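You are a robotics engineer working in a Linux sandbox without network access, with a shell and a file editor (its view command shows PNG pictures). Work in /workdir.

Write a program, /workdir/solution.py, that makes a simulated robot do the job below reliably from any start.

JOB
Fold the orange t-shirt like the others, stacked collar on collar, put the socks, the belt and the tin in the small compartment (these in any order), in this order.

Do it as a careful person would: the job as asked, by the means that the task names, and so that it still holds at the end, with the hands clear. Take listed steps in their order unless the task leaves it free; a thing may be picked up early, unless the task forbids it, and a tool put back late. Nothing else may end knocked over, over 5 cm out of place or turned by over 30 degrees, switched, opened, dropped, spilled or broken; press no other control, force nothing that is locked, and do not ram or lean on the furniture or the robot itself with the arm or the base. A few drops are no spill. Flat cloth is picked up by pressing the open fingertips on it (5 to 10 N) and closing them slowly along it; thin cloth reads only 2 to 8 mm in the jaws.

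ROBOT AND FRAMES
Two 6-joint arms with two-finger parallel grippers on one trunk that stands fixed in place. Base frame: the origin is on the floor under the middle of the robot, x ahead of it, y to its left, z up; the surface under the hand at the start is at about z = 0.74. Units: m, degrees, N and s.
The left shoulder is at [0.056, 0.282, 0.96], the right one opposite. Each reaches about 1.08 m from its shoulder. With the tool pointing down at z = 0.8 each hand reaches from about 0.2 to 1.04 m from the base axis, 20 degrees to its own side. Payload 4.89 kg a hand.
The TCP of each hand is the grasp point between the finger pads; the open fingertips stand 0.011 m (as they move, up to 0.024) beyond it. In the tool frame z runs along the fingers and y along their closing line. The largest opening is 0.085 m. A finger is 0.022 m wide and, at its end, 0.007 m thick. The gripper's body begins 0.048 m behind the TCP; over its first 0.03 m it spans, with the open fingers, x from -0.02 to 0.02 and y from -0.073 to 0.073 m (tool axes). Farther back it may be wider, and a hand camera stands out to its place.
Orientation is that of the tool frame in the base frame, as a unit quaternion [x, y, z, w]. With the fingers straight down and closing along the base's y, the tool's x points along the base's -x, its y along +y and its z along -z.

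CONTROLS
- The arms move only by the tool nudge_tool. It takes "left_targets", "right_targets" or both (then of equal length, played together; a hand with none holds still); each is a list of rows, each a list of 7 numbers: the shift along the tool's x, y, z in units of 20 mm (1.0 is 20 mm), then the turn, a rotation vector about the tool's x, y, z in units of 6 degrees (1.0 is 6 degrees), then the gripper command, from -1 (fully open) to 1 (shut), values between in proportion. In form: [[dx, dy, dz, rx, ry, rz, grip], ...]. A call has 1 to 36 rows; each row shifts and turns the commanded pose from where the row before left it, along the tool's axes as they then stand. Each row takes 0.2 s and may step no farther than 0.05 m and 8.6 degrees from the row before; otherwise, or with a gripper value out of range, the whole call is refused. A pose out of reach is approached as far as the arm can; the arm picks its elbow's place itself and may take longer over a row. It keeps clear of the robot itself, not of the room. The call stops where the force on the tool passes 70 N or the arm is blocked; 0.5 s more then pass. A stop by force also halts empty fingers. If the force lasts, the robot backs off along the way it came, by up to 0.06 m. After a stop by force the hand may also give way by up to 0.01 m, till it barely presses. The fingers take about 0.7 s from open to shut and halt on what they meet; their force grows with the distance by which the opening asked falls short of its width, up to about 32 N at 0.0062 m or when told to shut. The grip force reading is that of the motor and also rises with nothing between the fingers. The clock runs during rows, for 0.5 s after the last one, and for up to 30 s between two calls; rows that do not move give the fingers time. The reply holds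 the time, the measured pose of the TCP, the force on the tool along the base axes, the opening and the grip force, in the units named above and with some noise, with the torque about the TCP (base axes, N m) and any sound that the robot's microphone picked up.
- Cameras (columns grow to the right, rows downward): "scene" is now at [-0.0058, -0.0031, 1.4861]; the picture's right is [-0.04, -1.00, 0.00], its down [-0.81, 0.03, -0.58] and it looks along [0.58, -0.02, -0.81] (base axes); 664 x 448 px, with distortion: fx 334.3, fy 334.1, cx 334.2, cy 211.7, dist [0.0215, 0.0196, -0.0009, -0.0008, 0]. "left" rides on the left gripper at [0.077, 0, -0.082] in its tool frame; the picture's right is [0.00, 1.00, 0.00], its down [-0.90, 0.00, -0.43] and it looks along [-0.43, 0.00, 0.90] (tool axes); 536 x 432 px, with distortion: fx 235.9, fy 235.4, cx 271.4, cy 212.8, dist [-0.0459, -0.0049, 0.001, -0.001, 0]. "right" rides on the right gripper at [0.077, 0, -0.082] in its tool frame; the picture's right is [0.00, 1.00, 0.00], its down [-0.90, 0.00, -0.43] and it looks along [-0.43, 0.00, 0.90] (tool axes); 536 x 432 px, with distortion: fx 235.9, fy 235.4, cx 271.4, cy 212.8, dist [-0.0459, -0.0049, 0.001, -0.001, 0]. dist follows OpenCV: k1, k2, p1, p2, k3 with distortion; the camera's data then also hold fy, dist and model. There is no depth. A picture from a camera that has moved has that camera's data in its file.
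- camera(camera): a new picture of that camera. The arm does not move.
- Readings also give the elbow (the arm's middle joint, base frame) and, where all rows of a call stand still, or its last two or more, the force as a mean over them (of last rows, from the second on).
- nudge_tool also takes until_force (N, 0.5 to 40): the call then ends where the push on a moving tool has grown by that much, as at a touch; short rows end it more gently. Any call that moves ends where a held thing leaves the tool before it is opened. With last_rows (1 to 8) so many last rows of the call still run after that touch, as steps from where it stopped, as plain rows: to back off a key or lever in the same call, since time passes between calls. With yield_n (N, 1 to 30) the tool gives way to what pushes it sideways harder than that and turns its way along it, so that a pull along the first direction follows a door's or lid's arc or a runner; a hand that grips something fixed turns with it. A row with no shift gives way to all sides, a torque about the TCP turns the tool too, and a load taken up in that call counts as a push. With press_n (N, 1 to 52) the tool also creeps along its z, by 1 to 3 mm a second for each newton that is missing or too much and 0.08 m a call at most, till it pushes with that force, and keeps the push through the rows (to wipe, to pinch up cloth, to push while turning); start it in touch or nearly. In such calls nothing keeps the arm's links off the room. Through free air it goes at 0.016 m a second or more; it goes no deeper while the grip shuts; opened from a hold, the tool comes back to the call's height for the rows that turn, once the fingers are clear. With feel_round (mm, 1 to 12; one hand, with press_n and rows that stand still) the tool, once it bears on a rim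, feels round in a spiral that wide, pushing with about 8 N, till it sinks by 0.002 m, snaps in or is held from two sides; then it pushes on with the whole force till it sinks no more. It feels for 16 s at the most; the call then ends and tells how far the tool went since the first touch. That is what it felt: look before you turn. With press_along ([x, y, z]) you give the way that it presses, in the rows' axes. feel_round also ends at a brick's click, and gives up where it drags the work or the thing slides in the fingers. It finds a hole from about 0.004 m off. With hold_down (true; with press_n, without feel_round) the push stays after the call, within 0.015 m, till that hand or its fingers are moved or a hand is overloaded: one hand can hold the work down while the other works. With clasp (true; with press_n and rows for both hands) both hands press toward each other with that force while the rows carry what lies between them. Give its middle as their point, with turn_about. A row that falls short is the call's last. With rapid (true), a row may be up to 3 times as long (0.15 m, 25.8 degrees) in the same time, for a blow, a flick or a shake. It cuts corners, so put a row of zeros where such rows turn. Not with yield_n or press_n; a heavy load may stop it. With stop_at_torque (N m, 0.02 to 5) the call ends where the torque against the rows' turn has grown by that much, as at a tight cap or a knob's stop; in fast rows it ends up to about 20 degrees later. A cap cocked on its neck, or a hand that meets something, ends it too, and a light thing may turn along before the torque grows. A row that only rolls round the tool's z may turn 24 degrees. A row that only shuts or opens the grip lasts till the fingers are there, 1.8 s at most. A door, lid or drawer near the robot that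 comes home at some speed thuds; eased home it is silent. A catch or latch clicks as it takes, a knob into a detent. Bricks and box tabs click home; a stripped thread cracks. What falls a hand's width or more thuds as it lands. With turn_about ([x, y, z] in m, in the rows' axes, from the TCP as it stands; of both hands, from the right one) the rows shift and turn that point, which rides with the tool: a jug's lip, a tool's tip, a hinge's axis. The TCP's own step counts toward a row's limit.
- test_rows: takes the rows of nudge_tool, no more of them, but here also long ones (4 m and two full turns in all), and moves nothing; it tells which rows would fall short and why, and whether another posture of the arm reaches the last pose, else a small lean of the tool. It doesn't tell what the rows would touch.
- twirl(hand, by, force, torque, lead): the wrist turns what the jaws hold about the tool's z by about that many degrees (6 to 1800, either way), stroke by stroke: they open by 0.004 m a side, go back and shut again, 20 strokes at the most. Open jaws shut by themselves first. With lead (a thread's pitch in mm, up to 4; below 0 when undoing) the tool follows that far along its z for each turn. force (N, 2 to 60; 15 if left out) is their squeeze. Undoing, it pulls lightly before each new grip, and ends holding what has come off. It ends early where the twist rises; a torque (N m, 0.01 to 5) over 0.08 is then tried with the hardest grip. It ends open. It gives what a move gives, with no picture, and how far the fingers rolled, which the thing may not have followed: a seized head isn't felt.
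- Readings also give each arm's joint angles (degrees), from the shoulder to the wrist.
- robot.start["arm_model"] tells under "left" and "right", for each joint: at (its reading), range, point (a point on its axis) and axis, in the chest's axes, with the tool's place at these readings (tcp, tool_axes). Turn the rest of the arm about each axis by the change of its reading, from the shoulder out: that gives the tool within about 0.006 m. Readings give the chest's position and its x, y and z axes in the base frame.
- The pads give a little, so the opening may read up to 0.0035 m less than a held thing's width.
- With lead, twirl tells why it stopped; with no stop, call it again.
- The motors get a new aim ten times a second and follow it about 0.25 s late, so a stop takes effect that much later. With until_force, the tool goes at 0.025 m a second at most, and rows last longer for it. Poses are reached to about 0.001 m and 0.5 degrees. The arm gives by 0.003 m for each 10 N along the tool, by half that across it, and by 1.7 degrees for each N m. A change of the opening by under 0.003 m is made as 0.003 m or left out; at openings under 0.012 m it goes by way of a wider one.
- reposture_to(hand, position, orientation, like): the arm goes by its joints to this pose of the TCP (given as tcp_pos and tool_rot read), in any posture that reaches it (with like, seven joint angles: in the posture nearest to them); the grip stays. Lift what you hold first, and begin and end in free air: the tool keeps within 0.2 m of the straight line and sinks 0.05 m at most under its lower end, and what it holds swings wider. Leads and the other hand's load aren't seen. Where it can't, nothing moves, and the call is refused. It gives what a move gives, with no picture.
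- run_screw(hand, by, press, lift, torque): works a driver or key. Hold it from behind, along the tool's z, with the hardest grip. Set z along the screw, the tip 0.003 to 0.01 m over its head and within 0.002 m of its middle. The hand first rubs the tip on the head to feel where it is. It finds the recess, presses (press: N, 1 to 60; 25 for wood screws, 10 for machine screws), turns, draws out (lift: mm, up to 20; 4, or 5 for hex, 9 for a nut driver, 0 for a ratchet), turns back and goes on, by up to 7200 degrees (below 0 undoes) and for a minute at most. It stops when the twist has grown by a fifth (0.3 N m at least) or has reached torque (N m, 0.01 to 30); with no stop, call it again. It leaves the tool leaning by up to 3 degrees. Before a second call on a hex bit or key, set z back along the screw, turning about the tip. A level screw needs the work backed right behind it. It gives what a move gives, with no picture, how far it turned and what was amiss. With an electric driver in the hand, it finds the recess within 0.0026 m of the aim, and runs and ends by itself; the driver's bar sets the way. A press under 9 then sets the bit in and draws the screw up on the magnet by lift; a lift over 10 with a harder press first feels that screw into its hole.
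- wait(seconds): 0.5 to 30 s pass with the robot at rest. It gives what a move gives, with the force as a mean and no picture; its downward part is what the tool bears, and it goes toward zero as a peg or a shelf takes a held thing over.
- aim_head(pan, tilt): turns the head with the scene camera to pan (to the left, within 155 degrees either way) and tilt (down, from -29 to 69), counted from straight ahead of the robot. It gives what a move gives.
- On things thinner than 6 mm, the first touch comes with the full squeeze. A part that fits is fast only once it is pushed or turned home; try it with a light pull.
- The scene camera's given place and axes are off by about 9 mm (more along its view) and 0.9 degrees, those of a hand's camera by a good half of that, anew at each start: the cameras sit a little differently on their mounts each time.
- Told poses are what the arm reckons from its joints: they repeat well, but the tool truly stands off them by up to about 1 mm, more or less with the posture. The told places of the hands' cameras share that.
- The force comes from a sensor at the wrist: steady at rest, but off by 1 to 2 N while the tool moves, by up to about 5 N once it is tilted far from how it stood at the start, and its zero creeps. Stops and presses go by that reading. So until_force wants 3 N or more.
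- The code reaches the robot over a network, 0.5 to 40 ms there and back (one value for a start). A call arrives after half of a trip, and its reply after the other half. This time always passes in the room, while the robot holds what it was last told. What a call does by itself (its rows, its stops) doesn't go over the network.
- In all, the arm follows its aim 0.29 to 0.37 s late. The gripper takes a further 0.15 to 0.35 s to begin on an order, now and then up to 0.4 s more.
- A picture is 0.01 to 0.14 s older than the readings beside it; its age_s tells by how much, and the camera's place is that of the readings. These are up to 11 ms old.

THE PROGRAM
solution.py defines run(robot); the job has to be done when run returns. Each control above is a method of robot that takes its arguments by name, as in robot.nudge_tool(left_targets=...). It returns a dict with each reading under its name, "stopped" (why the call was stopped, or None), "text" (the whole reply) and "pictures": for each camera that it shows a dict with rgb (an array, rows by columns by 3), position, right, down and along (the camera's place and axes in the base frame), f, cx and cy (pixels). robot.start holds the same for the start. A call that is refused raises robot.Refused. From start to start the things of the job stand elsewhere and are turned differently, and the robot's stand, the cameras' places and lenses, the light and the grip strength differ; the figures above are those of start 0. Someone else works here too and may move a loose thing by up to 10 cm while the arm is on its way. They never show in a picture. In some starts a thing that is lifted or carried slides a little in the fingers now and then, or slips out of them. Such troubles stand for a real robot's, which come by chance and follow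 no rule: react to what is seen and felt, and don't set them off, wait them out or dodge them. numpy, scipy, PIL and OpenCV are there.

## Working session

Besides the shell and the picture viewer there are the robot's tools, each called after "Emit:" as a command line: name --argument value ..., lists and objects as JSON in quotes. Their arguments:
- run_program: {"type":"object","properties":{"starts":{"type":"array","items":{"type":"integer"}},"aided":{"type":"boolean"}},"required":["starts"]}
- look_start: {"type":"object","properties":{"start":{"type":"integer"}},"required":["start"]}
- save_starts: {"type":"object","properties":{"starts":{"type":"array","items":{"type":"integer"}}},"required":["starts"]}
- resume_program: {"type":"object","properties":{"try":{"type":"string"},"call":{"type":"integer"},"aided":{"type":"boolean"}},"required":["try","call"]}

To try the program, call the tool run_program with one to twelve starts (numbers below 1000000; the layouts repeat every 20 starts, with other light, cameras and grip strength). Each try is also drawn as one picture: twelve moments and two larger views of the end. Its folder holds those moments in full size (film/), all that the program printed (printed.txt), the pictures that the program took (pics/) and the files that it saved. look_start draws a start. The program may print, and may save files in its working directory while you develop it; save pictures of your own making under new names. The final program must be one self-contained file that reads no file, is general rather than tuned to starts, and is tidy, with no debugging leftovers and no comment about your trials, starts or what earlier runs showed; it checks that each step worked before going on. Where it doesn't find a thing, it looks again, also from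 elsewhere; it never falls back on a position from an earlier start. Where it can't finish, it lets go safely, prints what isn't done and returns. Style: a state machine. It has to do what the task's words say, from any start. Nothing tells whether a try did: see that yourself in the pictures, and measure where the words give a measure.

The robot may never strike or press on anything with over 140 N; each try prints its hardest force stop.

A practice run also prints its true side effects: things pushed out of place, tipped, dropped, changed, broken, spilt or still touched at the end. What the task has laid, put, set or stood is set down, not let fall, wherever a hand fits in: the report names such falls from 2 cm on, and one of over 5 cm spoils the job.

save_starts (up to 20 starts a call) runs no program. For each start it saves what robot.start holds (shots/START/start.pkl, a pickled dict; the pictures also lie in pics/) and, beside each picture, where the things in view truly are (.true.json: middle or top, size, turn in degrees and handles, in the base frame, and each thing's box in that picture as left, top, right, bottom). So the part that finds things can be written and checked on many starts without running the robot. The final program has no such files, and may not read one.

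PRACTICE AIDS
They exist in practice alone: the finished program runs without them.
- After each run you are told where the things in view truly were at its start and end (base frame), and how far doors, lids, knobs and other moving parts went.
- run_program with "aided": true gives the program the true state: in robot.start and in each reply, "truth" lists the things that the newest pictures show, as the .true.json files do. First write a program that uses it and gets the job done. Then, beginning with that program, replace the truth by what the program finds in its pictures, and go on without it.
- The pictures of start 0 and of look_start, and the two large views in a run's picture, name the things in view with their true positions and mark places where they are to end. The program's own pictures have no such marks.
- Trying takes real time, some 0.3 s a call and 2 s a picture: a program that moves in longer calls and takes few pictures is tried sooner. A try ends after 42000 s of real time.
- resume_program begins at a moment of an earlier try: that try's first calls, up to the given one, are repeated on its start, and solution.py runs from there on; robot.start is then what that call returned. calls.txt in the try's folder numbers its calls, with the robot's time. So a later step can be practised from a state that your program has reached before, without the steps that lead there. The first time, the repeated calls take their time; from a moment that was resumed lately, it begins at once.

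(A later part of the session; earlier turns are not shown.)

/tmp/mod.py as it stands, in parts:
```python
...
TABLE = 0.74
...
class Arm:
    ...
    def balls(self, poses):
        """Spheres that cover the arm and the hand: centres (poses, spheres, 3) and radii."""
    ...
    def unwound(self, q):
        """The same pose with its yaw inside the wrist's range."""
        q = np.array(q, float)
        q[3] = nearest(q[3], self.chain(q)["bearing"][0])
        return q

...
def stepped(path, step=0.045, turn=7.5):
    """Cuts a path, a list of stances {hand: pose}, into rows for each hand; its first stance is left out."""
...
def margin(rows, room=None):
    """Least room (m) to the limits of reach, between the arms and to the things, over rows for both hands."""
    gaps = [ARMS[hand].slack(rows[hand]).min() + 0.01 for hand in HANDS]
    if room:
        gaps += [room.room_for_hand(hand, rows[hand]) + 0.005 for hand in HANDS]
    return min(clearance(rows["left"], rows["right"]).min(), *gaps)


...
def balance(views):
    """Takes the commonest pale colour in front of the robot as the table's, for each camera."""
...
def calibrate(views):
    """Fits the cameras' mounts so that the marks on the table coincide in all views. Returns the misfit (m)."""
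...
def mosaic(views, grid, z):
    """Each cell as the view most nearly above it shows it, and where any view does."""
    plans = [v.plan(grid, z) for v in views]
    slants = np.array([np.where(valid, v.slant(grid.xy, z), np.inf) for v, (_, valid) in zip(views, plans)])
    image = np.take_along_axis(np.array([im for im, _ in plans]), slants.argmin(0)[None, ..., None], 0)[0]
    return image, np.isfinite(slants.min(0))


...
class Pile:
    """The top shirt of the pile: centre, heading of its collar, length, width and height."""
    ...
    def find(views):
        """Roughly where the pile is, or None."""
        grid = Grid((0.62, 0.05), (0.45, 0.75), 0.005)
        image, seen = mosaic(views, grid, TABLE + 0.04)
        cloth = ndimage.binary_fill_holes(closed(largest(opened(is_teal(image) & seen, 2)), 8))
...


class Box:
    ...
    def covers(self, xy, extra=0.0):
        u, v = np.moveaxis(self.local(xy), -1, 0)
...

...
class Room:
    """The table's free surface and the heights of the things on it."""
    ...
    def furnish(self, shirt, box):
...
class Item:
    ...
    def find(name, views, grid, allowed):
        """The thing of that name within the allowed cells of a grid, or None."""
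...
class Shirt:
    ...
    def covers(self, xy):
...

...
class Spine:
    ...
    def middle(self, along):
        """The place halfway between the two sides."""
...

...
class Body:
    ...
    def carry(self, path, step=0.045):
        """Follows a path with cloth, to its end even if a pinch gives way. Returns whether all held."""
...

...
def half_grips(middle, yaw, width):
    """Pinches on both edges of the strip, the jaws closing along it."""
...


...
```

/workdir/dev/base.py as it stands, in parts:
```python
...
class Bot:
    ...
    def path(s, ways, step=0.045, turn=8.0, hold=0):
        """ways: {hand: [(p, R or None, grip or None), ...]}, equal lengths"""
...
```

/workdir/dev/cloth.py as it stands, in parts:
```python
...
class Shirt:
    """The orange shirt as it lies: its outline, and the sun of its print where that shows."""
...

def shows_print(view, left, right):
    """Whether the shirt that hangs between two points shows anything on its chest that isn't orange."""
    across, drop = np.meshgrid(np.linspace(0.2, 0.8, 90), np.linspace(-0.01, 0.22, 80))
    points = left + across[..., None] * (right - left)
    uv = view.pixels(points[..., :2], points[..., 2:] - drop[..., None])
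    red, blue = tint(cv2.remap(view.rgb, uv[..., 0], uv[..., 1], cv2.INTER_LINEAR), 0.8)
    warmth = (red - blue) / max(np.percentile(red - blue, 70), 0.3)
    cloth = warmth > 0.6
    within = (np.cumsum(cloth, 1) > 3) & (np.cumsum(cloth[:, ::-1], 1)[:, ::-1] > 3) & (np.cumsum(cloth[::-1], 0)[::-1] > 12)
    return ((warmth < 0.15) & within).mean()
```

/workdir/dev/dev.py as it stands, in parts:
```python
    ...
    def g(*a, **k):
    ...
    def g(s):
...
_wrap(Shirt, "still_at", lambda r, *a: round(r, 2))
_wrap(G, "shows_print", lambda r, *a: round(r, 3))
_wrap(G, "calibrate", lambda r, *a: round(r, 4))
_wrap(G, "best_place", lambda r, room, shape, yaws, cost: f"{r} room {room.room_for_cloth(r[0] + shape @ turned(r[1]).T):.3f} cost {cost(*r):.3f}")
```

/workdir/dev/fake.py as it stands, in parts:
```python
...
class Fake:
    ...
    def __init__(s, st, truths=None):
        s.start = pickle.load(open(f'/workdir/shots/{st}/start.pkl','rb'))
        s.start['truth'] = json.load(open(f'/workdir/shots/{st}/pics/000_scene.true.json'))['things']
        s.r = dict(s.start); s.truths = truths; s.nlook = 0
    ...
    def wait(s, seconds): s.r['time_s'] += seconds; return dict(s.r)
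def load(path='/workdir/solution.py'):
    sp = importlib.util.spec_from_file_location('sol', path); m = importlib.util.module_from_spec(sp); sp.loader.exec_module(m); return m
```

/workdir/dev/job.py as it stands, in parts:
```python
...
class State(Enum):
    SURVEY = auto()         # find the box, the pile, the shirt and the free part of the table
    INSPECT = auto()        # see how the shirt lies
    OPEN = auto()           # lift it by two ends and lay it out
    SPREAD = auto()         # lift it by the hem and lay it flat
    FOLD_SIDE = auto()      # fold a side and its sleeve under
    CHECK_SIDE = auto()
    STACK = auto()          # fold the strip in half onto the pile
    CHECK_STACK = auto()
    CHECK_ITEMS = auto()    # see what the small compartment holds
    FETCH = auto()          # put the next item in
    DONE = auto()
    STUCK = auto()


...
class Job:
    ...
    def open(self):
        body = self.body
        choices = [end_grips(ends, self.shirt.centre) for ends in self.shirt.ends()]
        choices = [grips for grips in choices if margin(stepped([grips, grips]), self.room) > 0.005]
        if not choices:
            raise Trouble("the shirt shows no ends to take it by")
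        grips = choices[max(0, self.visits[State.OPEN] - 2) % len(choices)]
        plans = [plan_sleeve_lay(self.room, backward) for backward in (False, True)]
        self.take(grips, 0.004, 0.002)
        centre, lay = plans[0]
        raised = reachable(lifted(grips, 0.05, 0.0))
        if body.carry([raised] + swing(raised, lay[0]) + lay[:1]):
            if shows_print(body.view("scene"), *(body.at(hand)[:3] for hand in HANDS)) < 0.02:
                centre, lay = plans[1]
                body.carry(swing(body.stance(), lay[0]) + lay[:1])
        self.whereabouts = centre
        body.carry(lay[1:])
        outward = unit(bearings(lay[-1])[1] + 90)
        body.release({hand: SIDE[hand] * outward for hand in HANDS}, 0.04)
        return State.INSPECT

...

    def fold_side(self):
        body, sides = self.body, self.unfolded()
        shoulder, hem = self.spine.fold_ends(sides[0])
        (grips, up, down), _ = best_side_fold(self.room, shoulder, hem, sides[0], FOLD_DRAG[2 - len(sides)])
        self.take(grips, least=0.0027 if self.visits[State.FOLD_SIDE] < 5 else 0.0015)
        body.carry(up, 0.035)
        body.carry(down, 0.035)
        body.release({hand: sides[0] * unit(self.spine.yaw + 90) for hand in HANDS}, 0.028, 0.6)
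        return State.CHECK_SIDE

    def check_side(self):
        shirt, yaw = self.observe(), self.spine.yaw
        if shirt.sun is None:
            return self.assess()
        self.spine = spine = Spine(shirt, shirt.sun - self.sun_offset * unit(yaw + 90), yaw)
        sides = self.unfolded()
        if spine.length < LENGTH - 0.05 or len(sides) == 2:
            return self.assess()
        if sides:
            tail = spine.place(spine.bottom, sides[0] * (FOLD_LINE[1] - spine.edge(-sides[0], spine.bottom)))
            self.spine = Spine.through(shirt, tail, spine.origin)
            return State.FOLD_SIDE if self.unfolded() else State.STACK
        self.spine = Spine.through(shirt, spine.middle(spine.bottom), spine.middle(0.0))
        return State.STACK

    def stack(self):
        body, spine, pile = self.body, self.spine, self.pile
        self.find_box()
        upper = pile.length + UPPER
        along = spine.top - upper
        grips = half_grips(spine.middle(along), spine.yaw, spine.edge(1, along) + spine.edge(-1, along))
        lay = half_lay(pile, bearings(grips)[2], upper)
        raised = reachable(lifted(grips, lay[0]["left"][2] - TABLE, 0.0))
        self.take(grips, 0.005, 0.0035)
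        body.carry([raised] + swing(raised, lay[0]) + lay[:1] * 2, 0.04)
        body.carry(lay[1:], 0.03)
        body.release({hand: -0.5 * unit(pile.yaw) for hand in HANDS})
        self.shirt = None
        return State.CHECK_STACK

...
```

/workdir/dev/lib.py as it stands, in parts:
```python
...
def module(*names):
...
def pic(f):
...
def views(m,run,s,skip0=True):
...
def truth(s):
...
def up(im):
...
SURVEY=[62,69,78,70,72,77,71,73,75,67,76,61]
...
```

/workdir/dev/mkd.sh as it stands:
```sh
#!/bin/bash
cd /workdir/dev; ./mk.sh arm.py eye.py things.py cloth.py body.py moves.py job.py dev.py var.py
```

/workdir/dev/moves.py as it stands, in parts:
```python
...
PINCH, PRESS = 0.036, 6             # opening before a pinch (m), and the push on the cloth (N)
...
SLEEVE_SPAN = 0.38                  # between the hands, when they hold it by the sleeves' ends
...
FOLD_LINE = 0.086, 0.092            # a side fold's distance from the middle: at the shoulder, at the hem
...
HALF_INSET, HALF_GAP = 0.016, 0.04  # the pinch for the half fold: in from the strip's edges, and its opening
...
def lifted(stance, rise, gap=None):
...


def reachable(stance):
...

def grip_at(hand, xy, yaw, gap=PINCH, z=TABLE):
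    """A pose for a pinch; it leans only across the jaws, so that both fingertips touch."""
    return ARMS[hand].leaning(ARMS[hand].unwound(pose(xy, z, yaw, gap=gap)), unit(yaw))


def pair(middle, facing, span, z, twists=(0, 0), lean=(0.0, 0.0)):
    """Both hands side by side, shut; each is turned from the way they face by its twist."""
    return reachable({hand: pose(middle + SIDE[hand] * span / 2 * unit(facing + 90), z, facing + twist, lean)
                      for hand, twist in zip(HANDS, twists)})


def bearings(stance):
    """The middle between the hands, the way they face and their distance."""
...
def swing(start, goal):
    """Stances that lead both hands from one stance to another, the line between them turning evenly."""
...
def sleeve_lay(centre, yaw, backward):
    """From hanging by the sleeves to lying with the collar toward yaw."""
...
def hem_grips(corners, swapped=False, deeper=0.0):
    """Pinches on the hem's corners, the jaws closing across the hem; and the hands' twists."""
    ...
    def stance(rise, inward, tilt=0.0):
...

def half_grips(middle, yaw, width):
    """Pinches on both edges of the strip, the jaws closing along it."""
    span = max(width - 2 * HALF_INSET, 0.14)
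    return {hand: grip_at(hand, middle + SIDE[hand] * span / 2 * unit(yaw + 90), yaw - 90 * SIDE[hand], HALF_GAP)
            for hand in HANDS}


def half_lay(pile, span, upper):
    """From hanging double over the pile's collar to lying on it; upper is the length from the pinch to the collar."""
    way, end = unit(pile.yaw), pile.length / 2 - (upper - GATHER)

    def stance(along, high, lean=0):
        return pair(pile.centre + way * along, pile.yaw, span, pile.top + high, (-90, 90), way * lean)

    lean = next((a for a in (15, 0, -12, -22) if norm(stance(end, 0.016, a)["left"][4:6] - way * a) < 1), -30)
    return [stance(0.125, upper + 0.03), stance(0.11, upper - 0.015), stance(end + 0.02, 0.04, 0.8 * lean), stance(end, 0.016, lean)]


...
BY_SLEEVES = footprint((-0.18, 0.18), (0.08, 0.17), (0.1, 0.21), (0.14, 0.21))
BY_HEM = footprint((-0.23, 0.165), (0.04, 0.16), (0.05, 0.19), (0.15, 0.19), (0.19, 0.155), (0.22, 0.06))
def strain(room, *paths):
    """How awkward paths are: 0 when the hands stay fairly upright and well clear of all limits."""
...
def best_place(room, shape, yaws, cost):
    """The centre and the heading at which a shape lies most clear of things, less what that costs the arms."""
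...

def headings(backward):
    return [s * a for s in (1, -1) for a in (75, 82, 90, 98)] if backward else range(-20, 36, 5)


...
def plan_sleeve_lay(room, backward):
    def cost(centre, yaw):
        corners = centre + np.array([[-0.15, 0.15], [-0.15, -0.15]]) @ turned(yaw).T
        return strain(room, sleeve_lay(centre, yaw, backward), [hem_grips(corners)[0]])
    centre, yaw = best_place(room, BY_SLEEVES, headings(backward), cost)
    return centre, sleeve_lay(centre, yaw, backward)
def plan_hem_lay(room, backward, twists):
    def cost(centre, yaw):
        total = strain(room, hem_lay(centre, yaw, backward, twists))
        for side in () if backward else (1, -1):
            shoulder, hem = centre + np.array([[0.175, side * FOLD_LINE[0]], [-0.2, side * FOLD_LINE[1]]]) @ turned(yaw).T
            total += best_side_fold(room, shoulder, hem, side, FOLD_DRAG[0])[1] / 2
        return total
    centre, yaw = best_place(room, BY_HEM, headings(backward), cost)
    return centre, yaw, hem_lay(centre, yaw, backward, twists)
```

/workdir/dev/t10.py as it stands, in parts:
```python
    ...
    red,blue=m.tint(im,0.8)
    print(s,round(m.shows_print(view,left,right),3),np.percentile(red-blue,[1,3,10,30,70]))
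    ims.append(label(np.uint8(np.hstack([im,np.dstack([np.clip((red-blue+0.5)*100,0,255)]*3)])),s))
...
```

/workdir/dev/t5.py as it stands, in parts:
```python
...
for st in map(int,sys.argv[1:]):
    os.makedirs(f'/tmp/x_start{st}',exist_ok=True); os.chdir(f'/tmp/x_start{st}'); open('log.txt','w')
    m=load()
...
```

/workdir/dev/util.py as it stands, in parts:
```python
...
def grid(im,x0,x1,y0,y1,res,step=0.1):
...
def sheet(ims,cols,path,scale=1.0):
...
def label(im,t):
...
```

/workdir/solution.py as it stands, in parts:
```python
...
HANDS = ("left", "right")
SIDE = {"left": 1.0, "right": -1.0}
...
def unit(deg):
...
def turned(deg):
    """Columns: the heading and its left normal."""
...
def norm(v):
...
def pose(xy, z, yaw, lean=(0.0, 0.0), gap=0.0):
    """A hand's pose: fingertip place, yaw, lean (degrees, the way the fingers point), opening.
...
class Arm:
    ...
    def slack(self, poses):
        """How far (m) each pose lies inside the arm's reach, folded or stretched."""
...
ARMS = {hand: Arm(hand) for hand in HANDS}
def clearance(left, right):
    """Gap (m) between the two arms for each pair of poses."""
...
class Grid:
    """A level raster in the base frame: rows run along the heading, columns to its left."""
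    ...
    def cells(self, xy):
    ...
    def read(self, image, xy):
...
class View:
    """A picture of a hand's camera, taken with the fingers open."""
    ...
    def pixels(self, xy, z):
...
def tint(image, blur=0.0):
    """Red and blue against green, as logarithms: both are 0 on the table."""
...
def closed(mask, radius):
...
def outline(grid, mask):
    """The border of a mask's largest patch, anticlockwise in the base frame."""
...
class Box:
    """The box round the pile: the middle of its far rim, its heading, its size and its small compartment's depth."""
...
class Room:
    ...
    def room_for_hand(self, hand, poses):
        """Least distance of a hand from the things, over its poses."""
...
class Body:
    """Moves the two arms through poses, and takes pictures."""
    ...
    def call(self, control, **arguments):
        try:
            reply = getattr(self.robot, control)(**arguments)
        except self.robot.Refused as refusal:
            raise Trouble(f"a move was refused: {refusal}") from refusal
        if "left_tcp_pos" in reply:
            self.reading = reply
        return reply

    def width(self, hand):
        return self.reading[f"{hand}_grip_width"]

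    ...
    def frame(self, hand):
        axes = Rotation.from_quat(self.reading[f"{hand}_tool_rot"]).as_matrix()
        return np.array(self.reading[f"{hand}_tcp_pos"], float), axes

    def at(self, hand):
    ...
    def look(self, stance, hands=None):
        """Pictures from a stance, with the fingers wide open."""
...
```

View /tmp/a.png

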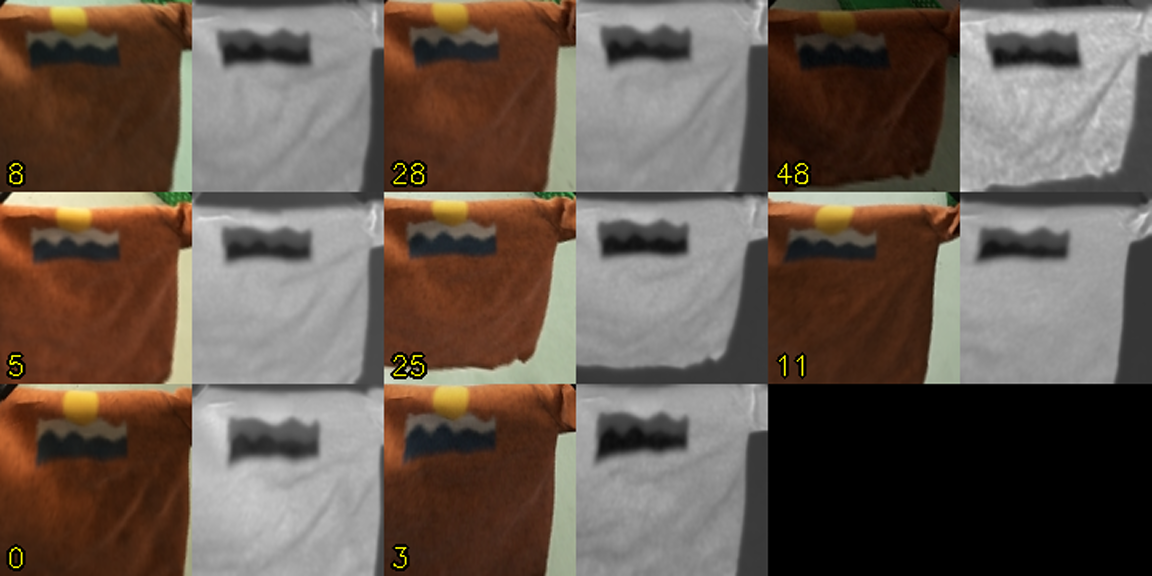

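```bash
cd /workdir/dev; python3 - <<'E'
s=open('cloth.py').read()
a=s.index('def shows_print')
s=s[:a]+'''def shows_print(view, left, right):
    """How much (m2) of the shirt that hangs between two points shows a colour other than its own."""
    across, drop = np.meshgrid(np.linspace(-0.05, 1.05, 140), np.linspace(-0.06, 0.24, 100))
    points = left + across[..., None] * (right - left)
    uv = view.pixels(points[..., :2], points[..., 2:] - drop[..., None])
    red, blue = tint(cv2.remap(view.rgb, uv[..., 0], uv[..., 1], cv2.INTER_LINEAR), 0.8)
    warmth = (red - blue) / max(np.percentile(red - blue, 75), 0.3)
    return ((warmth < 0.35) & ndimage.binary_fill_holes(closed(warmth > 0.55, 2))).mean() * 1.1 * norm(right - left) * 0.3
'''
open('cloth.py','w').write(s)
s=open('job.py').read()
s=s.replace('for hand in HANDS)) < 0.02:','for hand in HANDS)) < 0.002:')
open('job.py','w').write(s)
s=open('dev.py').read()
s=s.replace('"shows_print", lambda r, *a: round(r, 3)','"shows_print", lambda r, *a: round(r, 4)')
open('dev.py','w').write(s)
E
sed -i 's/right),3),np/right),4),np/' t10.py; python3 t10.py; ./mkd.sh
cat > fake2.py <<'E'
"""dry run of the dev solution: real survey pictures, then drawn shirts; checks reach/clearance of every row"""
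import sys, os, glob, json, pickle, numpy as np, cv2, importlib.util
from scipy.spatial.transform import Rotation
from lib import truth, pic
class Refused(Exception): pass
def rect(t,g=0):
    a=np.radians(t['yaw']); u=np.array([np.cos(a),np.sin(a)]); v=np.array([-u[1],u[0]]); c=np.array(t['centre'][:2]); s=t['size']
    return np.array([c+i*u*(s[0]/2+g)+j*v*(s[1]/2+g) for i,j in ((1,1),(1,-1),(-1,-1),(-1,1))])
class Fake:
    Refused=Refused
    def __init__(s,st,m):
        s.start=pickle.load(open(f'/workdir/shots/{st}/start.pkl','rb')); s.r=dict(s.start); s.m=m; s.worst=[]; s.tag=''; s.w=0.005
    def nudge_tool(s,left_targets=None,right_targets=None,rapid=False,**kw):
        k=3 if rapid else 1; m=s.m; R_={h:[] for h in m.HANDS}; b=s.job.body
        n=len(left_targets or right_targets); assert n<=36
        for i in range(n):
            for h,rows in (('left',left_targets),('right',right_targets)):
                if rows:
                    r=np.array(rows[i]); p=np.array(s.r[h+'_tcp_pos']); R=Rotation.from_quat(s.r[h+'_tool_rot'])
                    assert np.linalg.norm(r[:3])*0.02<=0.05*k and np.linalg.norm(r[3:6])*6<=8.6*k and abs(r[6])<=1,(s.tag,h,r)
                    s.r[h+'_tcp_pos']=list(p+R.apply(r[:3]*0.02)); s.r[h+'_tool_rot']=list((R*Rotation.from_rotvec(r[3:6]*6,degrees=True)).as_quat()); s.r[h+'_grip_width']=max(s.w,(1-r[6])/2*0.085)
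                b.reading=s.r; q=b.at(h); q[6]=s.r[h+'_grip_width']; R_[h].append(q)
        R_={h:np.array(v) for h,v in R_.items()}
        sl=min(m.ARMS[h].slack(R_[h]).min() for h in m.HANDS); cl=m.clearance(R_['left'],R_['right']).min(); rm=min(b.room.room_for_hand(h,R_[h]) for h in m.HANDS) if b.room else 1
        lean=max(m.norm(r[:,4:6]).max() for r in R_.values())
        if sl<0 or cl<0.008 or (rm<0.003 and s.tag!='fetch') or lean>42: s.worst.append(f"{s.tag}:{'T' if rapid else ''}n{n} sl{sl:.3f} cl{cl:.3f} rm{rm:.3f} lean{lean:.0f}")
        s.r['time_s']+=n*0.2+0.5
        return dict(s.r)
    def wait(s,seconds): s.r['time_s']+=seconds; return dict(s.r)
def load():
    sp=importlib.util.spec_from_file_location('sol','/workdir/solution.py'); m=importlib.util.module_from_spec(sp); sp.loader.exec_module(m); return m
def dry(st,typeA):
    os.makedirs(f'/tmp/x_start{st}',exist_ok=True); os.chdir(f'/tmp/x_start{st}'); open('log.txt','w')
    m=load(); f=Fake(st%20,m); job=m.Job(f); f.job=job; T=truth(st)
    pics=sorted(glob.glob(f'/workdir/runs/009_start{st}/pics/*[lr]???*.png')); pics=[p for p in pics if not os.path.basename(p).startswith('000')][:9]
    def view(s,c): return m.View(pic(pics.pop(0)),s.cameras[c]) if pics else None
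    m.Body.view=view; m.Shirt.still_at=lambda *a:1.0; m.shows_print=lambda *a:0.007*typeA
    plans=[]; bp=m.best_place
    def best(*a): r=bp(*a); plans.append(r); return r
    m.best_place=best
    def draw(c,yaw,poly,sun):
        sh=m.Shirt.__new__(m.Shirt); g=sh.grid=m.Grid(c,(0.42,0.42),0.002); P=np.vstack([poly[0],np.array(poly[1])[::-1]*[1,-1]])@m.turned(yaw).T+c
        sh.mask=cv2.fillPoly(np.zeros(g.shape,np.uint8),[np.int32(np.round(g.cells(P))[:,::-1])],1)>0; sh.found=True; sh.cut=False; sh.area=sh.mask.sum()*4e-6; sh.centre=g.xy[sh.mask].mean(0)
        ring=m.outline(g,sh.mask); walk=np.r_[0,np.cumsum(m.norm(np.diff(ring,axis=0)))]; sh.ring=np.stack([np.interp(np.arange(0,walk[-1],0.002),walk,k) for k in ring.T],1); sh.sun=c+m.unit(yaw)*sun; return sh
    FL=[(-.21,.16),(.03,.157),(.02,.195),(.09,.235),(.18,.15),(.2,.06)]; ST=[(-.21,.09),(.2,.083)]; L1=[(-.15,.15),(.07,.15),(.1,.21),(.14,.2)]
    def obs(shape,sun,k):
        def o():
            job.body.look({h:m.pose(np.clip(plans[k][0],[0.36,-0.3],[0.75,0.3])+[0,m.SIDE[h]*0.1],1.06,-90*m.SIDE[h]) for h in m.HANDS})
            job.shirt=draw(*plans[k],shape,sun); return job.shirt
        job.observe=o
    def step(name,want=None):
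        f.tag=name; r=getattr(job,name)(); assert want is None or r.name==want,(name,r)
    step('survey','OPEN'); m.Box.track=lambda *a:True
    step('open'); obs((L1,L1),0.12,0 if typeA else 1); step('inspect','SPREAD'); step('spread'); obs((FL,FL),0.077,2); step('inspect','FOLD_SIDE'); step('fold_side')
    obs((ST,FL),0.077,2); step('check_side','FOLD_SIDE'); step('fold_side'); obs((ST,ST),0.077,2); step('check_side','STACK'); step('stack')
    its=dict(job.items); f.w=0.04; job.find_items=lambda *a:dict(its)
    for n in m.ITEMS:
        step('fetch'); it=its[n]; it.centre=job.body.at('left')[:2]; job.boxed[n]=it
    L=open('log.txt').read().splitlines()
    print(st,'A' if typeA else 'B',f"t={f.r['time_s']:.0f}",[x.split('best_place')[1].replace('array','') for x in L if 'best_place' in x],'\n   ',f.worst)
for st in map(int,sys.argv[1:]): dry(st,st%20 in (0,2,3,5,6,8,10,11,16,18))
E
python3 fake2.py 62 69 78 70 72 77 71 73 75 67 76 61
```

```text
8 0.0066 [-0.204  0.013  0.127  0.884  1.052]
28 0.0067 [-0.215  0.03   0.118  0.89   1.052]
48 0.007 [-0.233 -0.089  0.187  0.977  1.29 ]
5 0.0058 [-0.098  0.102  0.241  1.042  1.185]
25 0.007 [-0.278 -0.067  0.068  0.377  1.071]
11 0.006 [-0.187  0.022  0.046  0.899  1.09 ]
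0 0.007 [-0.031  0.112  0.417  1.121  1.292]
3 0.0085 [-0.321 -0.188  0.085  0.836  0.998]
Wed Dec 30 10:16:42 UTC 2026
62 A t=107 [' (0.6s): (([ 0.8 , -0.01]), -5) room 0.005 cost 0.021', ' (0.2s): (([ 0.58, -0.02]), 98) room 0.025 cost 0.000', ' (0.2s): (([ 0.6 , -0.02]), 5) room 0.016 cost 0.000'] 
    ['open:n10 sl0.018 cl0.257 rm0.002 lean6', 'open:n5 sl0.014 cl0.246 rm0.002 lean6', 'spread:n5 sl0.215 cl0.130 rm-0.002 lean0', 'spread:n4 sl0.225 cl0.130 rm-0.004 lean0']Traceback (most recent call last):
  File "/workdir/dev/fake2.py", line 61, in <module>
    for st in map(int,sys.argv[1:]): dry(st,st%20 in (0,2,3,5,6,8,10,11,16,18))
                                     ~~~^^^^^^^^^^^^^^^^^^^^^^^^^^^^^^^^^^^^^^^
  File "/workdir/dev/fake2.py", line 55, in dry
    obs((ST,FL),0.077,2); step('check_side','FOLD_SIDE'); step('fold_side'); obs((ST,ST),0.077,2); step('check_side','STACK'); step('stack')
                                                                                                                               ~~~~^^^^^^^^^
  File "/workdir/dev/fake2.py", line 52, in step
    f.tag=name; r=getattr(job,name)(); assert want is None or r.name==want,(name,r)
                  ~~~~~~~~~~~~~~~~~^^
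  File "/workdir/solution.py", line 1469, in g
    try: return f(s)
                ~^^^
  File "/workdir/solution.py", line 1363, in stack
    self.take(grips, 0.005, 0.0035)
    ~~~~~~~~~^^^^^^^^^^^^^^^^^^^^^^
  File "/workdir/solution.py", line 1238, in take
    raise Trouble("the hands cannot get at the shirt")
sol.Trouble: the hands cannot get at the shirt
```

```bash
cd /workdir/dev; grep -v "^\[" /tmp/x_start69/log.txt | cut -c1-330 | tail -32; grep "^\[" /tmp/x_start69/log.txt | tail -22 | cut -c1-220
```

```text
== STATE survey
  > calibrate (1.4s): 0.0003
  > find_items (0.6s): {'socks': '[0.673 0.376] 0.058x0.040 178', 'belt': '[0.674 0.3  ] 0.049x0.044 57', 'tin': '[0.669 0.227] 0.037x0.034 -165'}
  > assess (0.0s): State.OPEN area 0.027 cut False sun None off 0.000 hem None None
  > survey (4.9s): pile [0.371 0.273] 4.4 0.227 0.190 0.786 box [0.584 0.285] 2.9 0.237 0.075 0.37
== STATE open
  > best_place (0.5s): (array([ 0.4 , -0.21]), -15) room -0.015 cost 0.002
  > best_place (0.3s): (array([0.54, 0.02]), 98) room -0.007 cost 0.000
== STATE inspect
  > assess (0.1s): State.SPREAD area 0.094 cut False sun [0.523 0.139] off 0.002 hem (array([ 0.412, -0.15 ,  0.71 , -0.108]), 0.301, 98) origin [0.525 0.139] yaw 97.6 top 0.020 len 0.292 L [0.152 0.152 0.152 0.152 0.152 0.152 0.152 0.187] R [0.151 0.151 0.151 0.15  0.149 0.149 0.149 0.179] max 0.212 0.208 bulge 0.056 0.057
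== STATE spread
  > best_place (0.7s): (array([0.62, 0.01]), 5) room -0.010 cost 0.000
== STATE inspect
  > assess (0.1s): State.FOLD_SIDE area 0.144 cut False sun [0.697 0.017] off 0.001 hem (array([ 0.397,  0.152,  0.423, -0.168]), 0.321, 5) origin [0.697 0.016] yaw 4.7 top 0.125 len 0.413 L [0.161 0.161 0.16  0.16  0.16  0.212 0.235 0.193] R [0.162 0.16  0.16  0.159 0.159 0.209 0.234 0.192] max 0.235 0.234 bulge 0.048 0.048
== STATE fold_side
== STATE check_side
  > check_side (0.2s): State.FOLD_SIDE origin [0.697 0.016] yaw 4.9 top 0.124 len 0.413 L [0.091 0.091 0.09  0.09  0.088 0.088 0.086 0.086] R [0.161 0.16  0.159 0.159 0.159 0.209 0.234 0.192] max 0.091 0.234 bulge 0.001 0.048
== STATE fold_side
== STATE check_side
  > check_side (0.2s): State.STACK origin [0.697 0.017] yaw 4.9 top 0.124 len 0.412 L [0.091 0.09  0.089 0.089 0.087 0.087 0.086 0.086] R [0.091 0.09  0.09  0.089 0.087 0.087 0.087 0.085] max 0.091 0.091 bulge 0.001 0.001
== STATE stack
!! TROUBLE the hands cannot get at the shirt
[ 14] t=30.0 real=7 n=16 ['rapid'] stop=None m=0.055 | l [ 0.428 -0.122  0.84 ] [ 8. -0.  0.] F[0. 0. 0.] w=85.0 | r [ 0.687 -0.085  0.84 ] [ 8.  0. -0.] F[0. 0. 0.] w=85.0
[ 15] t=31.5 real=7 n=5 [] stop=None m=0.018 | l [ 0.428 -0.122  0.746] [ 8.  0. -0.] F[0. 0. 0.] w=36.0 | r [ 0.687 -0.085  0.746] [8. 0. 0.] F[0. 0. 0.] w=36.0
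[ 16] t=32.8 real=7 n=4 ['press_n'] stop=None m=0.026 | l [ 0.428 -0.122  0.741] [ 8. -0.  0.] F[0. 0. 0.] w=5.0 | r [ 0.687 -0.085  0.741] [ 8. -0. -0.] F[0. 0. 0.] w=5.0
[ 17] t=39.1 real=7 n=29 [] stop=None m=0.029 | l [0.847 0.171 1.19 ] [-85.  25.   2.] F[0. 0. 0.] w=5.0 | r [ 0.871 -0.11   1.19 ] [-85.  25.   2.] F[0. 0. 0.] w=5.0
[ 18] t=42.8 real=7 n=16 [] stop=None m=0.012 | l [0.418 0.134 0.75 ] [-85.  10.   1.] F[0. 0. 0.] w=5.0 | r [ 0.443 -0.147  0.75 ] [-85.  10.   1.] F[0. 0. 0.] w=5.0
[ 19] t=44.3 real=7 n=5 [] stop=None m=0.065 | l [0.403 0.133 0.835] [-85.  10.   1.] F[0. 0. 0.] w=30.0 | r [ 0.428 -0.148  0.835] [-85.  10.   1.] F[0. 0. 0.] w=30.0
[ 20] t=47.2 real=7 n=12 ['rapid'] stop=None m=0.070 | l [0.62 0.11 1.06] [-90.  -0.   0.] F[0. 0. 0.] w=85.0 | r [ 0.62 -0.09  1.06] [90.  0. -0.] F[0. 0. 0.] w=85.0
[ 21] t=48.9 real=7 n=6 ['rapid'] stop=None m=0.079 | l [0.79 0.11 0.84] [4. 0. 0.] F[0. 0. 0.] w=85.0 | r [0.419 0.085 0.84 ] [4. 0. 0.] F[0. 0. 0.] w=85.0
[ 22] t=50.4 real=7 n=5 [] stop=None m=0.028 | l [0.79  0.11  0.746] [ 4. -0.  0.] F[0. 0. 0.] w=36.0 | r [0.419 0.085 0.746] [4. 0. 0.] F[0. 0. 0.] w=36.0
[ 23] t=51.7 real=7 n=4 ['press_n'] stop=None m=0.029 | l [0.79  0.11  0.741] [ 4. -0.  0.] F[0. 0. 0.] w=5.0 | r [0.419 0.085 0.741] [4. 0. 0.] F[0. 0. 0.] w=5.0
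[ 24] t=54.2 real=7 n=10 [] stop=None m=0.022 | l [ 0.802 -0.041  0.91 ] [ 4. -0.  0.] F[0. 0. 0.] w=5.0 | r [ 0.427 -0.066  0.91 ] [4. 0. 0.] F[0. 0. 0.] w=5.0
[ 25] t=56.3 real=7 n=8 [] stop=None m=0.015 | l [0.791 0.115 0.752] [  4.   1. -20.] F[0. 0. 0.] w=5.0 | r [0.417 0.09  0.752] [  4.   1. -20.] F[0. 0. 0.] w=5.0
[ 26] t=57.8 real=7 n=5 [] stop=None m=0.065 | l [0.789 0.145 0.837] [ 4.  1. -8.] F[0. 0. 0.] w=28.0 | r [0.414 0.12  0.837] [ 4.  1. -8.] F[0. 0. 0.] w=28.0
[ 27] t=59.7 real=7 n=7 ['rapid'] stop=None m=0.070 | l [0.62 0.11 1.06] [-90.  -0.   0.] F[0. 0. 0.] w=85.0 | r [ 0.62 -0.09  1.06] [90. -0.  0.] F[0. 0. 0.] w=85.0
[ 28] t=61.4 real=7 n=6 ['rapid'] stop=None m=0.026 | l [ 0.804 -0.061  0.84 ] [ 6. -0. -0.] F[0. 0. 0.] w=85.0 | r [ 0.435 -0.098  0.84 ] [ 6.  0. -0.] F[0. 0. 0.] w=85.0
[ 29] t=62.9 real=7 n=5 [] stop=None m=0.038 | l [ 0.804 -0.061  0.746] [ 6. -0. -0.] F[0. 0. 0.] w=36.0 | r [ 0.435 -0.098  0.746] [ 6. -0.  0.] F[0. 0. 0.] w=36.0
[ 30] t=64.2 real=7 n=4 ['press_n'] stop=None m=0.038 | l [ 0.804 -0.061  0.741] [ 6.  0. -0.] F[0. 0. 0.] w=5.0 | r [ 0.435 -0.098  0.741] [6. 0. 0.] F[0. 0. 0.] w=5.0
[ 31] t=66.7 real=7 n=10 [] stop=None m=0.086 | l [0.79  0.089 0.91 ] [ 6. -0. -0.] F[0. 0. 0.] w=5.0 | r [0.418 0.052 0.91 ] [6. 0. 0.] F[0. 0. 0.] w=5.0
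[ 32] t=68.8 real=7 n=8 [] stop=None m=0.019 | l [ 0.805 -0.053  0.752] [ 6.  2. 12.] F[0. 0. 0.] w=5.0 | r [ 0.432 -0.091  0.752] [ 6. -2. 20.] F[0. 0. 0.] w=5.0
[ 33] t=70.3 real=7 n=5 [] stop=None m=0.026 | l [ 0.807 -0.083  0.837] [6. 7. 5.] F[0. 0. 0.] w=28.0 | r [ 0.435 -0.12   0.837] [ 6. -1.  8.] F[0. 0. 0.] w=28.0
[ 34] t=72.2 real=7 n=7 ['rapid'] stop=None m=0.070 | l [0.62 0.11 1.06] [-90.  -0.   0.] F[0. 0. 0.] w=85.0 | r [ 0.62 -0.09  1.06] [90.  0. -0.] F[0. 0. 0.] w=85.0
[ 35] t=73.9 real=7 n=6 ['rapid'] stop=None m=0.228 | l [0.624 0.283 1.   ] [ 0. -0.  0.] F[0. 0. 0.] w=85.0 | r [ 0.45 -0.3   1.06] [0. 0. 0.] F[0. 0. 0.] w=85.0
```

```bash
cd /workdir/dev; cat > t11.py <<'E'
from lib import *
m=module('arm','eye','things','cloth','body','moves')
for mid,yaw in (((0.59,0.0),5),((0.59,0.0),-10),((0.62,-0.11),27),((0.45,-0.05),0),((0.45,-0.05),25),((0.28,0.34),7),((0.43,0.29),0),((0.65,0.29),0),((0.28,0.21),-2),((0.5,0.21),-2)):
    out=''
    for splay in (0,4,8,12,16):
        st={h:m.pose(np.array(mid)+m.SIDE[h]*0.072*m.unit(yaw+90),0.74,yaw-90*m.SIDE[h],-m.SIDE[h]*splay*m.unit(yaw+90),0.04) for h in m.HANDS}
        (a,ra),(b,rb)=m.ARMS['left'].balls(st['left']),m.ARMS['right'].balls(st['right'])
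        D=(m.norm(a[:,:,None]-b[:,None])-ra[:,None]-rb)[0]; out+=f" {D.min():.3f} {tuple(int(x) for x in np.unravel_index(D.argmin(),D.shape))}"
    print(mid,yaw,out)
E
python3 t11.py
```

```text
(0.59, 0.0) 5  0.014 (29, 29) 0.034 (29, 29) 0.055 (29, 29) 0.076 (29, 29) 0.096 (29, 29)
(0.59, 0.0) -10  0.014 (29, 29) 0.034 (29, 29) 0.055 (29, 29) 0.076 (29, 29) 0.096 (29, 29)
(0.62, -0.11) 27  0.014 (29, 29) 0.034 (29, 29) 0.055 (29, 29) 0.076 (29, 29) 0.096 (29, 29)
(0.45, -0.05) 0  0.014 (29, 29) 0.034 (29, 29) 0.055 (29, 29) 0.076 (29, 29) 0.096 (29, 29)
(0.45, -0.05) 25  0.014 (29, 29) 0.034 (29, 29) 0.055 (29, 29) 0.076 (29, 29) 0.096 (29, 29)
(0.28, 0.34) 7  0.006 (16, 19) 0.026 (16, 19) 0.050 (16, 19) 0.064 (0, 21) 0.070 (0, 29)
(0.43, 0.29) 0  0.014 (29, 29) 0.034 (29, 29) 0.055 (29, 29) 0.076 (29, 29) 0.096 (29, 29)
(0.65, 0.29) 0  0.014 (29, 29) 0.034 (29, 29) 0.055 (29, 29) 0.076 (29, 29) 0.096 (29, 29)
(0.28, 0.21) -2  0.014 (29, 29) 0.034 (29, 29) 0.055 (29, 29) 0.076 (29, 29) 0.096 (29, 29)
(0.5, 0.21) -2  0.014 (29, 29) 0.034 (29, 29) 0.055 (29, 29) 0.076 (29, 29) 0.096 (29, 29)
```

```bash
cd /workdir/dev; cat > t11.py <<'E'
from lib import *
m=module('arm','eye','things','cloth','body','moves'); ims=[]
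for s in SURVEY:
    V,c=views(m,'009',s); T=truth(s); m.balance(V[:8]); m.calibrate(V[:9]); V=V[:9]
    room=m.Room(V); p=m.Pile(V,m.Pile.find(V[:8])); b=m.Box(V,p)
    sh=m.Shirt(V,(0.55,0.0),lambda xy:(room.grid.read(room.edge,xy)>-0.02)&~b.covers(xy)); room.furnish(sh,b)
    if s==69:
        g=m.half_grips(np.array([0.594,0.008]),4.9,0.176); print(g,[room.room_for_hand(h,g[h]) for h in g],m.clearance(g['left'],g['right']),[m.ARMS[h].slack(g[h]) for h in g])
    im=m.mosaic(V,room.grid,0.74)[0]*0.8; im[~room.table]*=0.3
    for k,col in enumerate([(255,0,0),(255,255,0),(0,255,255),(255,0,255)]): im[np.abs(room.gaps[k]+0.004)<0.003]=col
    ims.append(label(cv2.resize(up(im)[10:-5,40:-20],None,fx=1.4,fy=1.4),s))
sheet(ims,3,'/tmp/a.png')
E
python3 t11.py
```

```text
{'left': array([  0.588,   0.08 ,   0.74 , -85.1  ,   0.   ,   0.   ,   0.04 ]), 'right': array([ 0.6  , -0.064,  0.74 , 94.9  ,  0.   ,  0.   ,  0.04 ])} [np.float64(0.04449999999999993), np.float64(-0.02050000000000007)] [0.014] [array([0.289]), array([0.27])]
```

View /tmp/a.png

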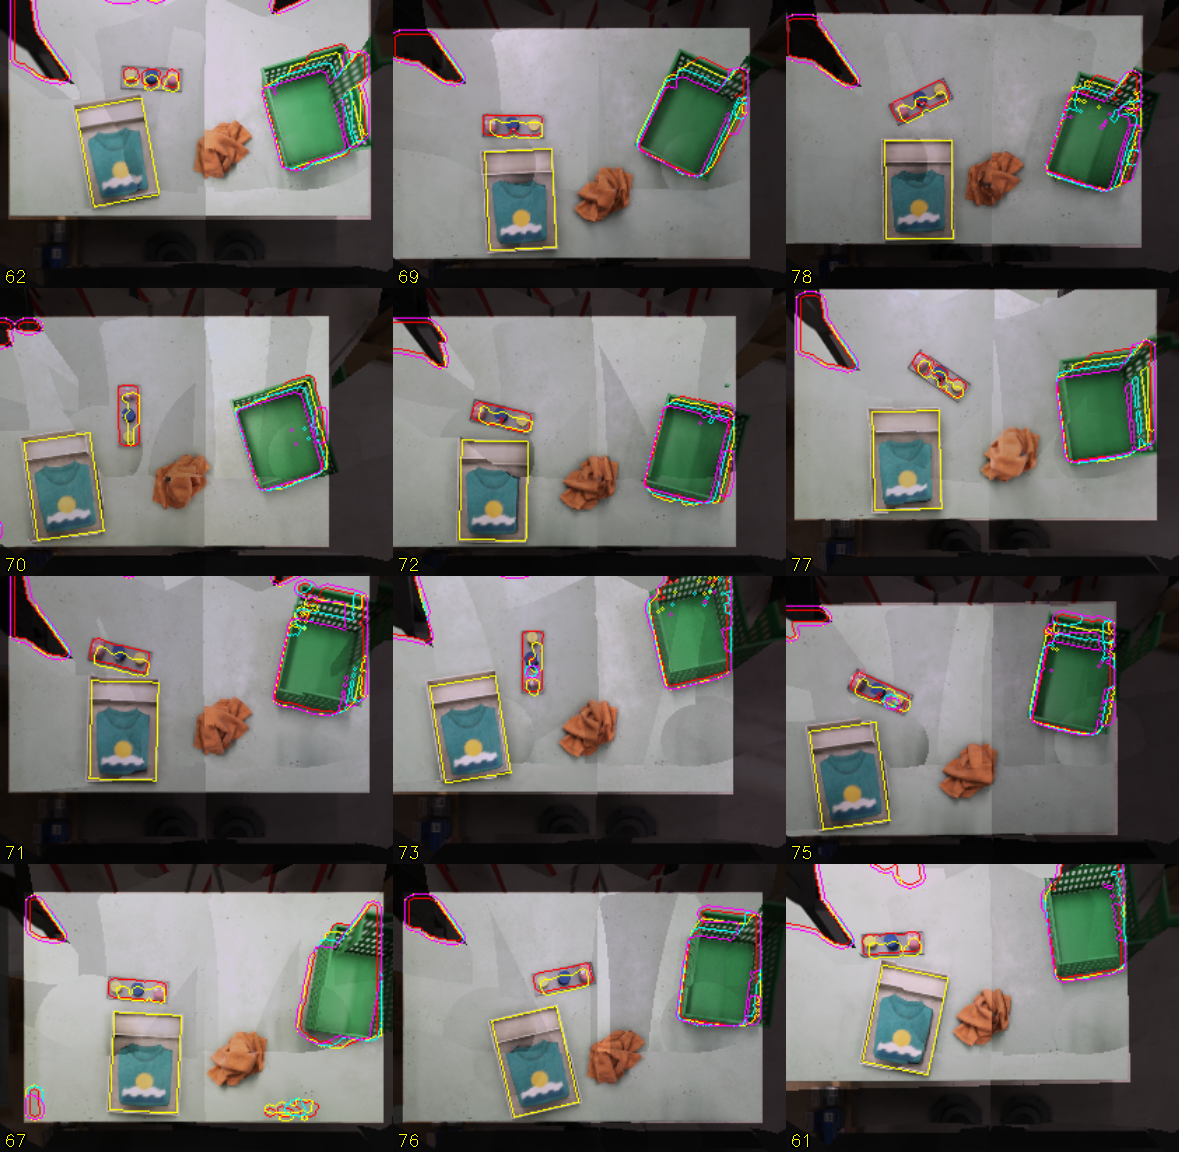

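```bash
cd /workdir/dev; python3 - <<'E'
s=open('moves.py').read()
a=s.index('def half_grips'); b=s.index('def half_lay')
s=s[:a]+'''def half_grips(room, middle, yaw, width):
    """Pinches on both edges of the strip, the jaws closing along it; the hands lean only to keep clear."""
    span, left = max(width - 2 * HALF_INSET, 0.13), unit(yaw + 90)
    choices = [{hand: grip_at(hand, middle + SIDE[hand] * span / 2 * left, yaw - 90 * SIDE[hand], HALF_GAP,
                              lean=left * (lean - SIDE[hand] * splay(span))) for hand in HANDS} for lean in (0, 8, -8, 16, -16)]
    return max(choices, key=lambda grips: min(0.01, margin(stepped([grips, grips]), room)))


def splay(span):
    """How far (degrees) hands this close together lean apart."""
    return max(0.0, 200 * (0.15 - span))


'''+s[b:]
s=s.replace('''def grip_at(hand, xy, yaw, gap=PINCH, z=TABLE):''','''def grip_at(hand, xy, yaw, gap=PINCH, z=TABLE, lean=(0.0, 0.0)):''').replace('unwound(pose(xy, z, yaw, gap=gap))','unwound(pose(xy, z, yaw, lean, gap))')
s=s.replace('''    return reachable({hand: pose(middle + SIDE[hand] * span / 2 * unit(facing + 90), z, facing + twist, lean)
                      for hand, twist in zip(HANDS, twists)})''','''    outward = {hand: SIDE[hand] * unit(facing + 90) for hand in HANDS}
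    return reachable({hand: pose(middle + outward[hand] * span / 2, z, facing + twist, lean - outward[hand] * splay(span))
                      for hand, twist in zip(HANDS, twists)})''')
s=s.replace("norm(stance(end, 0.016, a)[\"left\"][4:6] - way * a) < 1","abs(stance(end, 0.016, a)[\"left\"][4:6] @ way - a) < 1")
s=s.replace('''def headings(backward):
    return [s * a for s in (1, -1) for a in (75, 82, 90, 98)] if backward else range(-20, 36, 5)
''','''CROSSWISE = [side * yaw for side in (1, -1) for yaw in (75, 82, 90, 98)]
''')
s=s.replace('''        return strain(room, sleeve_lay(centre, yaw, backward), [hem_grips(corners)[0]])
    centre, yaw = best_place(room, BY_SLEEVES, headings(backward), cost)''','''        turning = 0.0 if backward else 0.0003 * max(0, abs(yaw) - 30)
        return strain(room, sleeve_lay(centre, yaw, backward), [hem_grips(corners)[0]]) + turning
    centre, yaw = best_place(room, BY_SLEEVES, CROSSWISE if backward else range(-90, 91, 10), cost)''')
s=s.replace('''        for side in () if backward else (1, -1):
''','''        if backward:
            return total
        total += strain(room, [half_grips(room, centre - 0.025 * unit(yaw), yaw, sum(FOLD_LINE))])
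        for side in (1, -1):
''')
s=s.replace("best_place(room, BY_HEM, headings(backward), cost)","best_place(room, BY_HEM, CROSSWISE if backward else range(-30, 46, 5), cost)")
s=s.replace("[:70]:","[:120]:")
open('moves.py','w').write(s)
s=open('job.py').read()
s=s.replace("half_grips(spine.middle(along),","half_grips(self.room, spine.middle(along),")
a=s.index("        centre, lay = plans[0]"); b=s.index("        outward = unit(bearings(lay[-1])")
s=s[:a]+'''        raised = reachable(lifted(grips, 0.05, 0.0))
        shown = pair(np.clip(self.shirt.centre, [0.42, -0.15], [0.55, 0.15]), 0, SLEEVE_SPAN - 0.01, TABLE + 0.35)
        body.carry([raised] + swing(raised, shown))
        backward = shows_print(body.view("scene"), *(body.at(hand)[:3] for hand in HANDS)) < 0.002
        self.whereabouts, lay = plans[int(backward)]
        body.carry(swing(shown, lay[0]) + lay[:1])
        body.carry(lay[1:])
'''+s[b:]
open('job.py','w').write(s)
E
./mkd.sh; python3 fake2.py 62 69 78 70 72 77 & python3 fake2.py 71 73 75 67 76 61; wait
```

```text
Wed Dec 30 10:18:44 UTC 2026
62 A t=115 [' (0.3s): (([ 0.6 , -0.06]), -70) room 0.040 cost 0.012', ' (0.2s): (([ 0.58, -0.02]), 98) room 0.025 cost 0.000', ' (0.2s): (([ 0.6 , -0.02]), 5) room 0.016 cost 0.000'] 
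    []
69 B t=117 [' (0.4s): (([ 0.46, -0.1 ]), -40) room -0.007 cost 0.003', ' (0.3s): (([0.54, 0.02]), 98) room -0.007 cost 0.000', ' (0.9s): (([0.62, 0.01]), 5) room -0.010 cost 0.000'] 
    []
78 A t=114 [' (0.3s): (([ 0.78, -0.04]), 60) room 0.022 cost 0.012', ' (0.5s): (([ 0.62, -0.05]), -90) room 0.010 cost 0.000', ' (1.2s): (([ 0.6 , -0.03]), 0) room 0.005 cost 0.000'] 
    []
70 A t=117 [' (0.7s): (([0.46, 0.11]), 60) room 0.020 cost 0.009', ' (0.1s): (([0.44, 0.1 ]), 75) room 0.025 cost 0.000', ' (1.1s): (([0.68, 0.05]), -5) room 0.005 cost 0.005'] 
    ['fold_side:n5 sl0.058 cl-0.000 rm0.052 lean20', 'stack:n13 sl0.009 cl-0.013 rm0.018 lean28', 'stack:n5 sl0.018 cl-0.018 rm0.017 lean12']
72 B t=115 [' (0.5s): (([0.78, 0.05]), 20) room 0.043 cost 0.000', ' (0.4s): (([0.66, 0.03]), 82) room 0.046 cost 0.000', ' (1.4s): (([0.64, 0.02]), -5) room 0.041 cost 0.000'] 
    ['open:n5 sl0.016 cl-0.052 rm0.044 lean0', 'inspect:Tn12 sl0.031 cl-0.008 rm0.110 lean0']
77 B t=116 [' (0.3s): (([ 0.58, -0.07]), -70) room 0.025 cost 0.012', ' (0.2s): (([ 0.58, -0.08]), -75) room 0.021 cost 0.010', ' (0.2s): (([ 0.54, -0.05]), 0) room 0.010 cost 0.000'] 
    ['open:n5 sl0.032 cl-0.025 rm0.004 lean0', 'inspect:Tn13 sl0.088 cl-0.003 rm0.061 lean0']
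71 A t=109 [' (0.9s): (([ 0.7 , -0.05]), 10) room 0.020 cost 0.001', ' (0.1s): (([ 0.6 , -0.02]), 90) room 0.045 cost 0.000', ' (2.3s): (([ 0.66, -0.05]), 5) room 0.020 cost 0.000'] 
    ['open:n10 sl0.086 cl0.258 rm0.001 lean0', 'open:n5 sl0.076 cl0.246 rm-0.014 lean0']
73 B t=118 [' (0.2s): (([ 0.64, -0.02]), -30) room 0.057 cost 0.000', ' (0.1s): (([0.62, 0.03]), 75) room 0.051 cost 0.000', ' (0.3s): (([ 0.6 , -0.02]), 0) room 0.030 cost 0.000'] 
    ['open:n5 sl0.034 cl-0.040 rm0.041 lean0', 'inspect:Tn13 sl0.049 cl-0.009 rm0.095 lean0', 'stack:n24 sl0.014 cl0.020 rm0.141 lean43']
75 B t=120 [' (0.2s): (([0.52, 0.08]), 30) room 0.071 cost 0.000', ' (0.1s): (([0.48, 0.03]), -75) room 0.068 cost 0.000', ' (1.2s): (([0.52, 0.05]), 30) room 0.049 cost 0.000'] 
    ['stack:n13 sl0.011 cl-0.015 rm0.016 lean26', 'stack:n5 sl0.020 cl-0.019 rm0.015 lean12', 'fetch:Tn11 sl0.072 cl0.003 rm0.107 lean11']
67 B t=120 [' (1.3s): (([ 0.78, -0.08]), 20) room 0.045 cost 0.004', ' (0.1s): (([ 0.5 , -0.11]), 90) room 0.050 cost 0.000', ' (0.9s): (([ 0.6 , -0.12]), 5) room 0.045 cost 0.000'] 
    ['check_side:Tn7 sl0.116 cl0.003 rm0.110 lean7']
76 A t=112 [' (0.4s): (([ 0.46, -0.17]), -30) room 0.020 cost 0.000', ' (0.1s): (([ 0.46, -0.09]), 98) room 0.035 cost 0.000', ' (0.2s): (([ 0.48, -0.1 ]), 10) room 0.020 cost 0.000'] 
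    []
61 B t=118 [' (0.2s): (([ 0.6 , -0.09]), -30) room 0.030 cost 0.000', ' (0.1s): (([0.56, 0.  ]), 82) room 0.030 cost 0.000', ' (1.1s): (([ 0.62, -0.09]), 40) room 0.015 cost 0.003'] 
    ['stack:n5 sl0.024 cl0.006 rm0.020 lean15']
```

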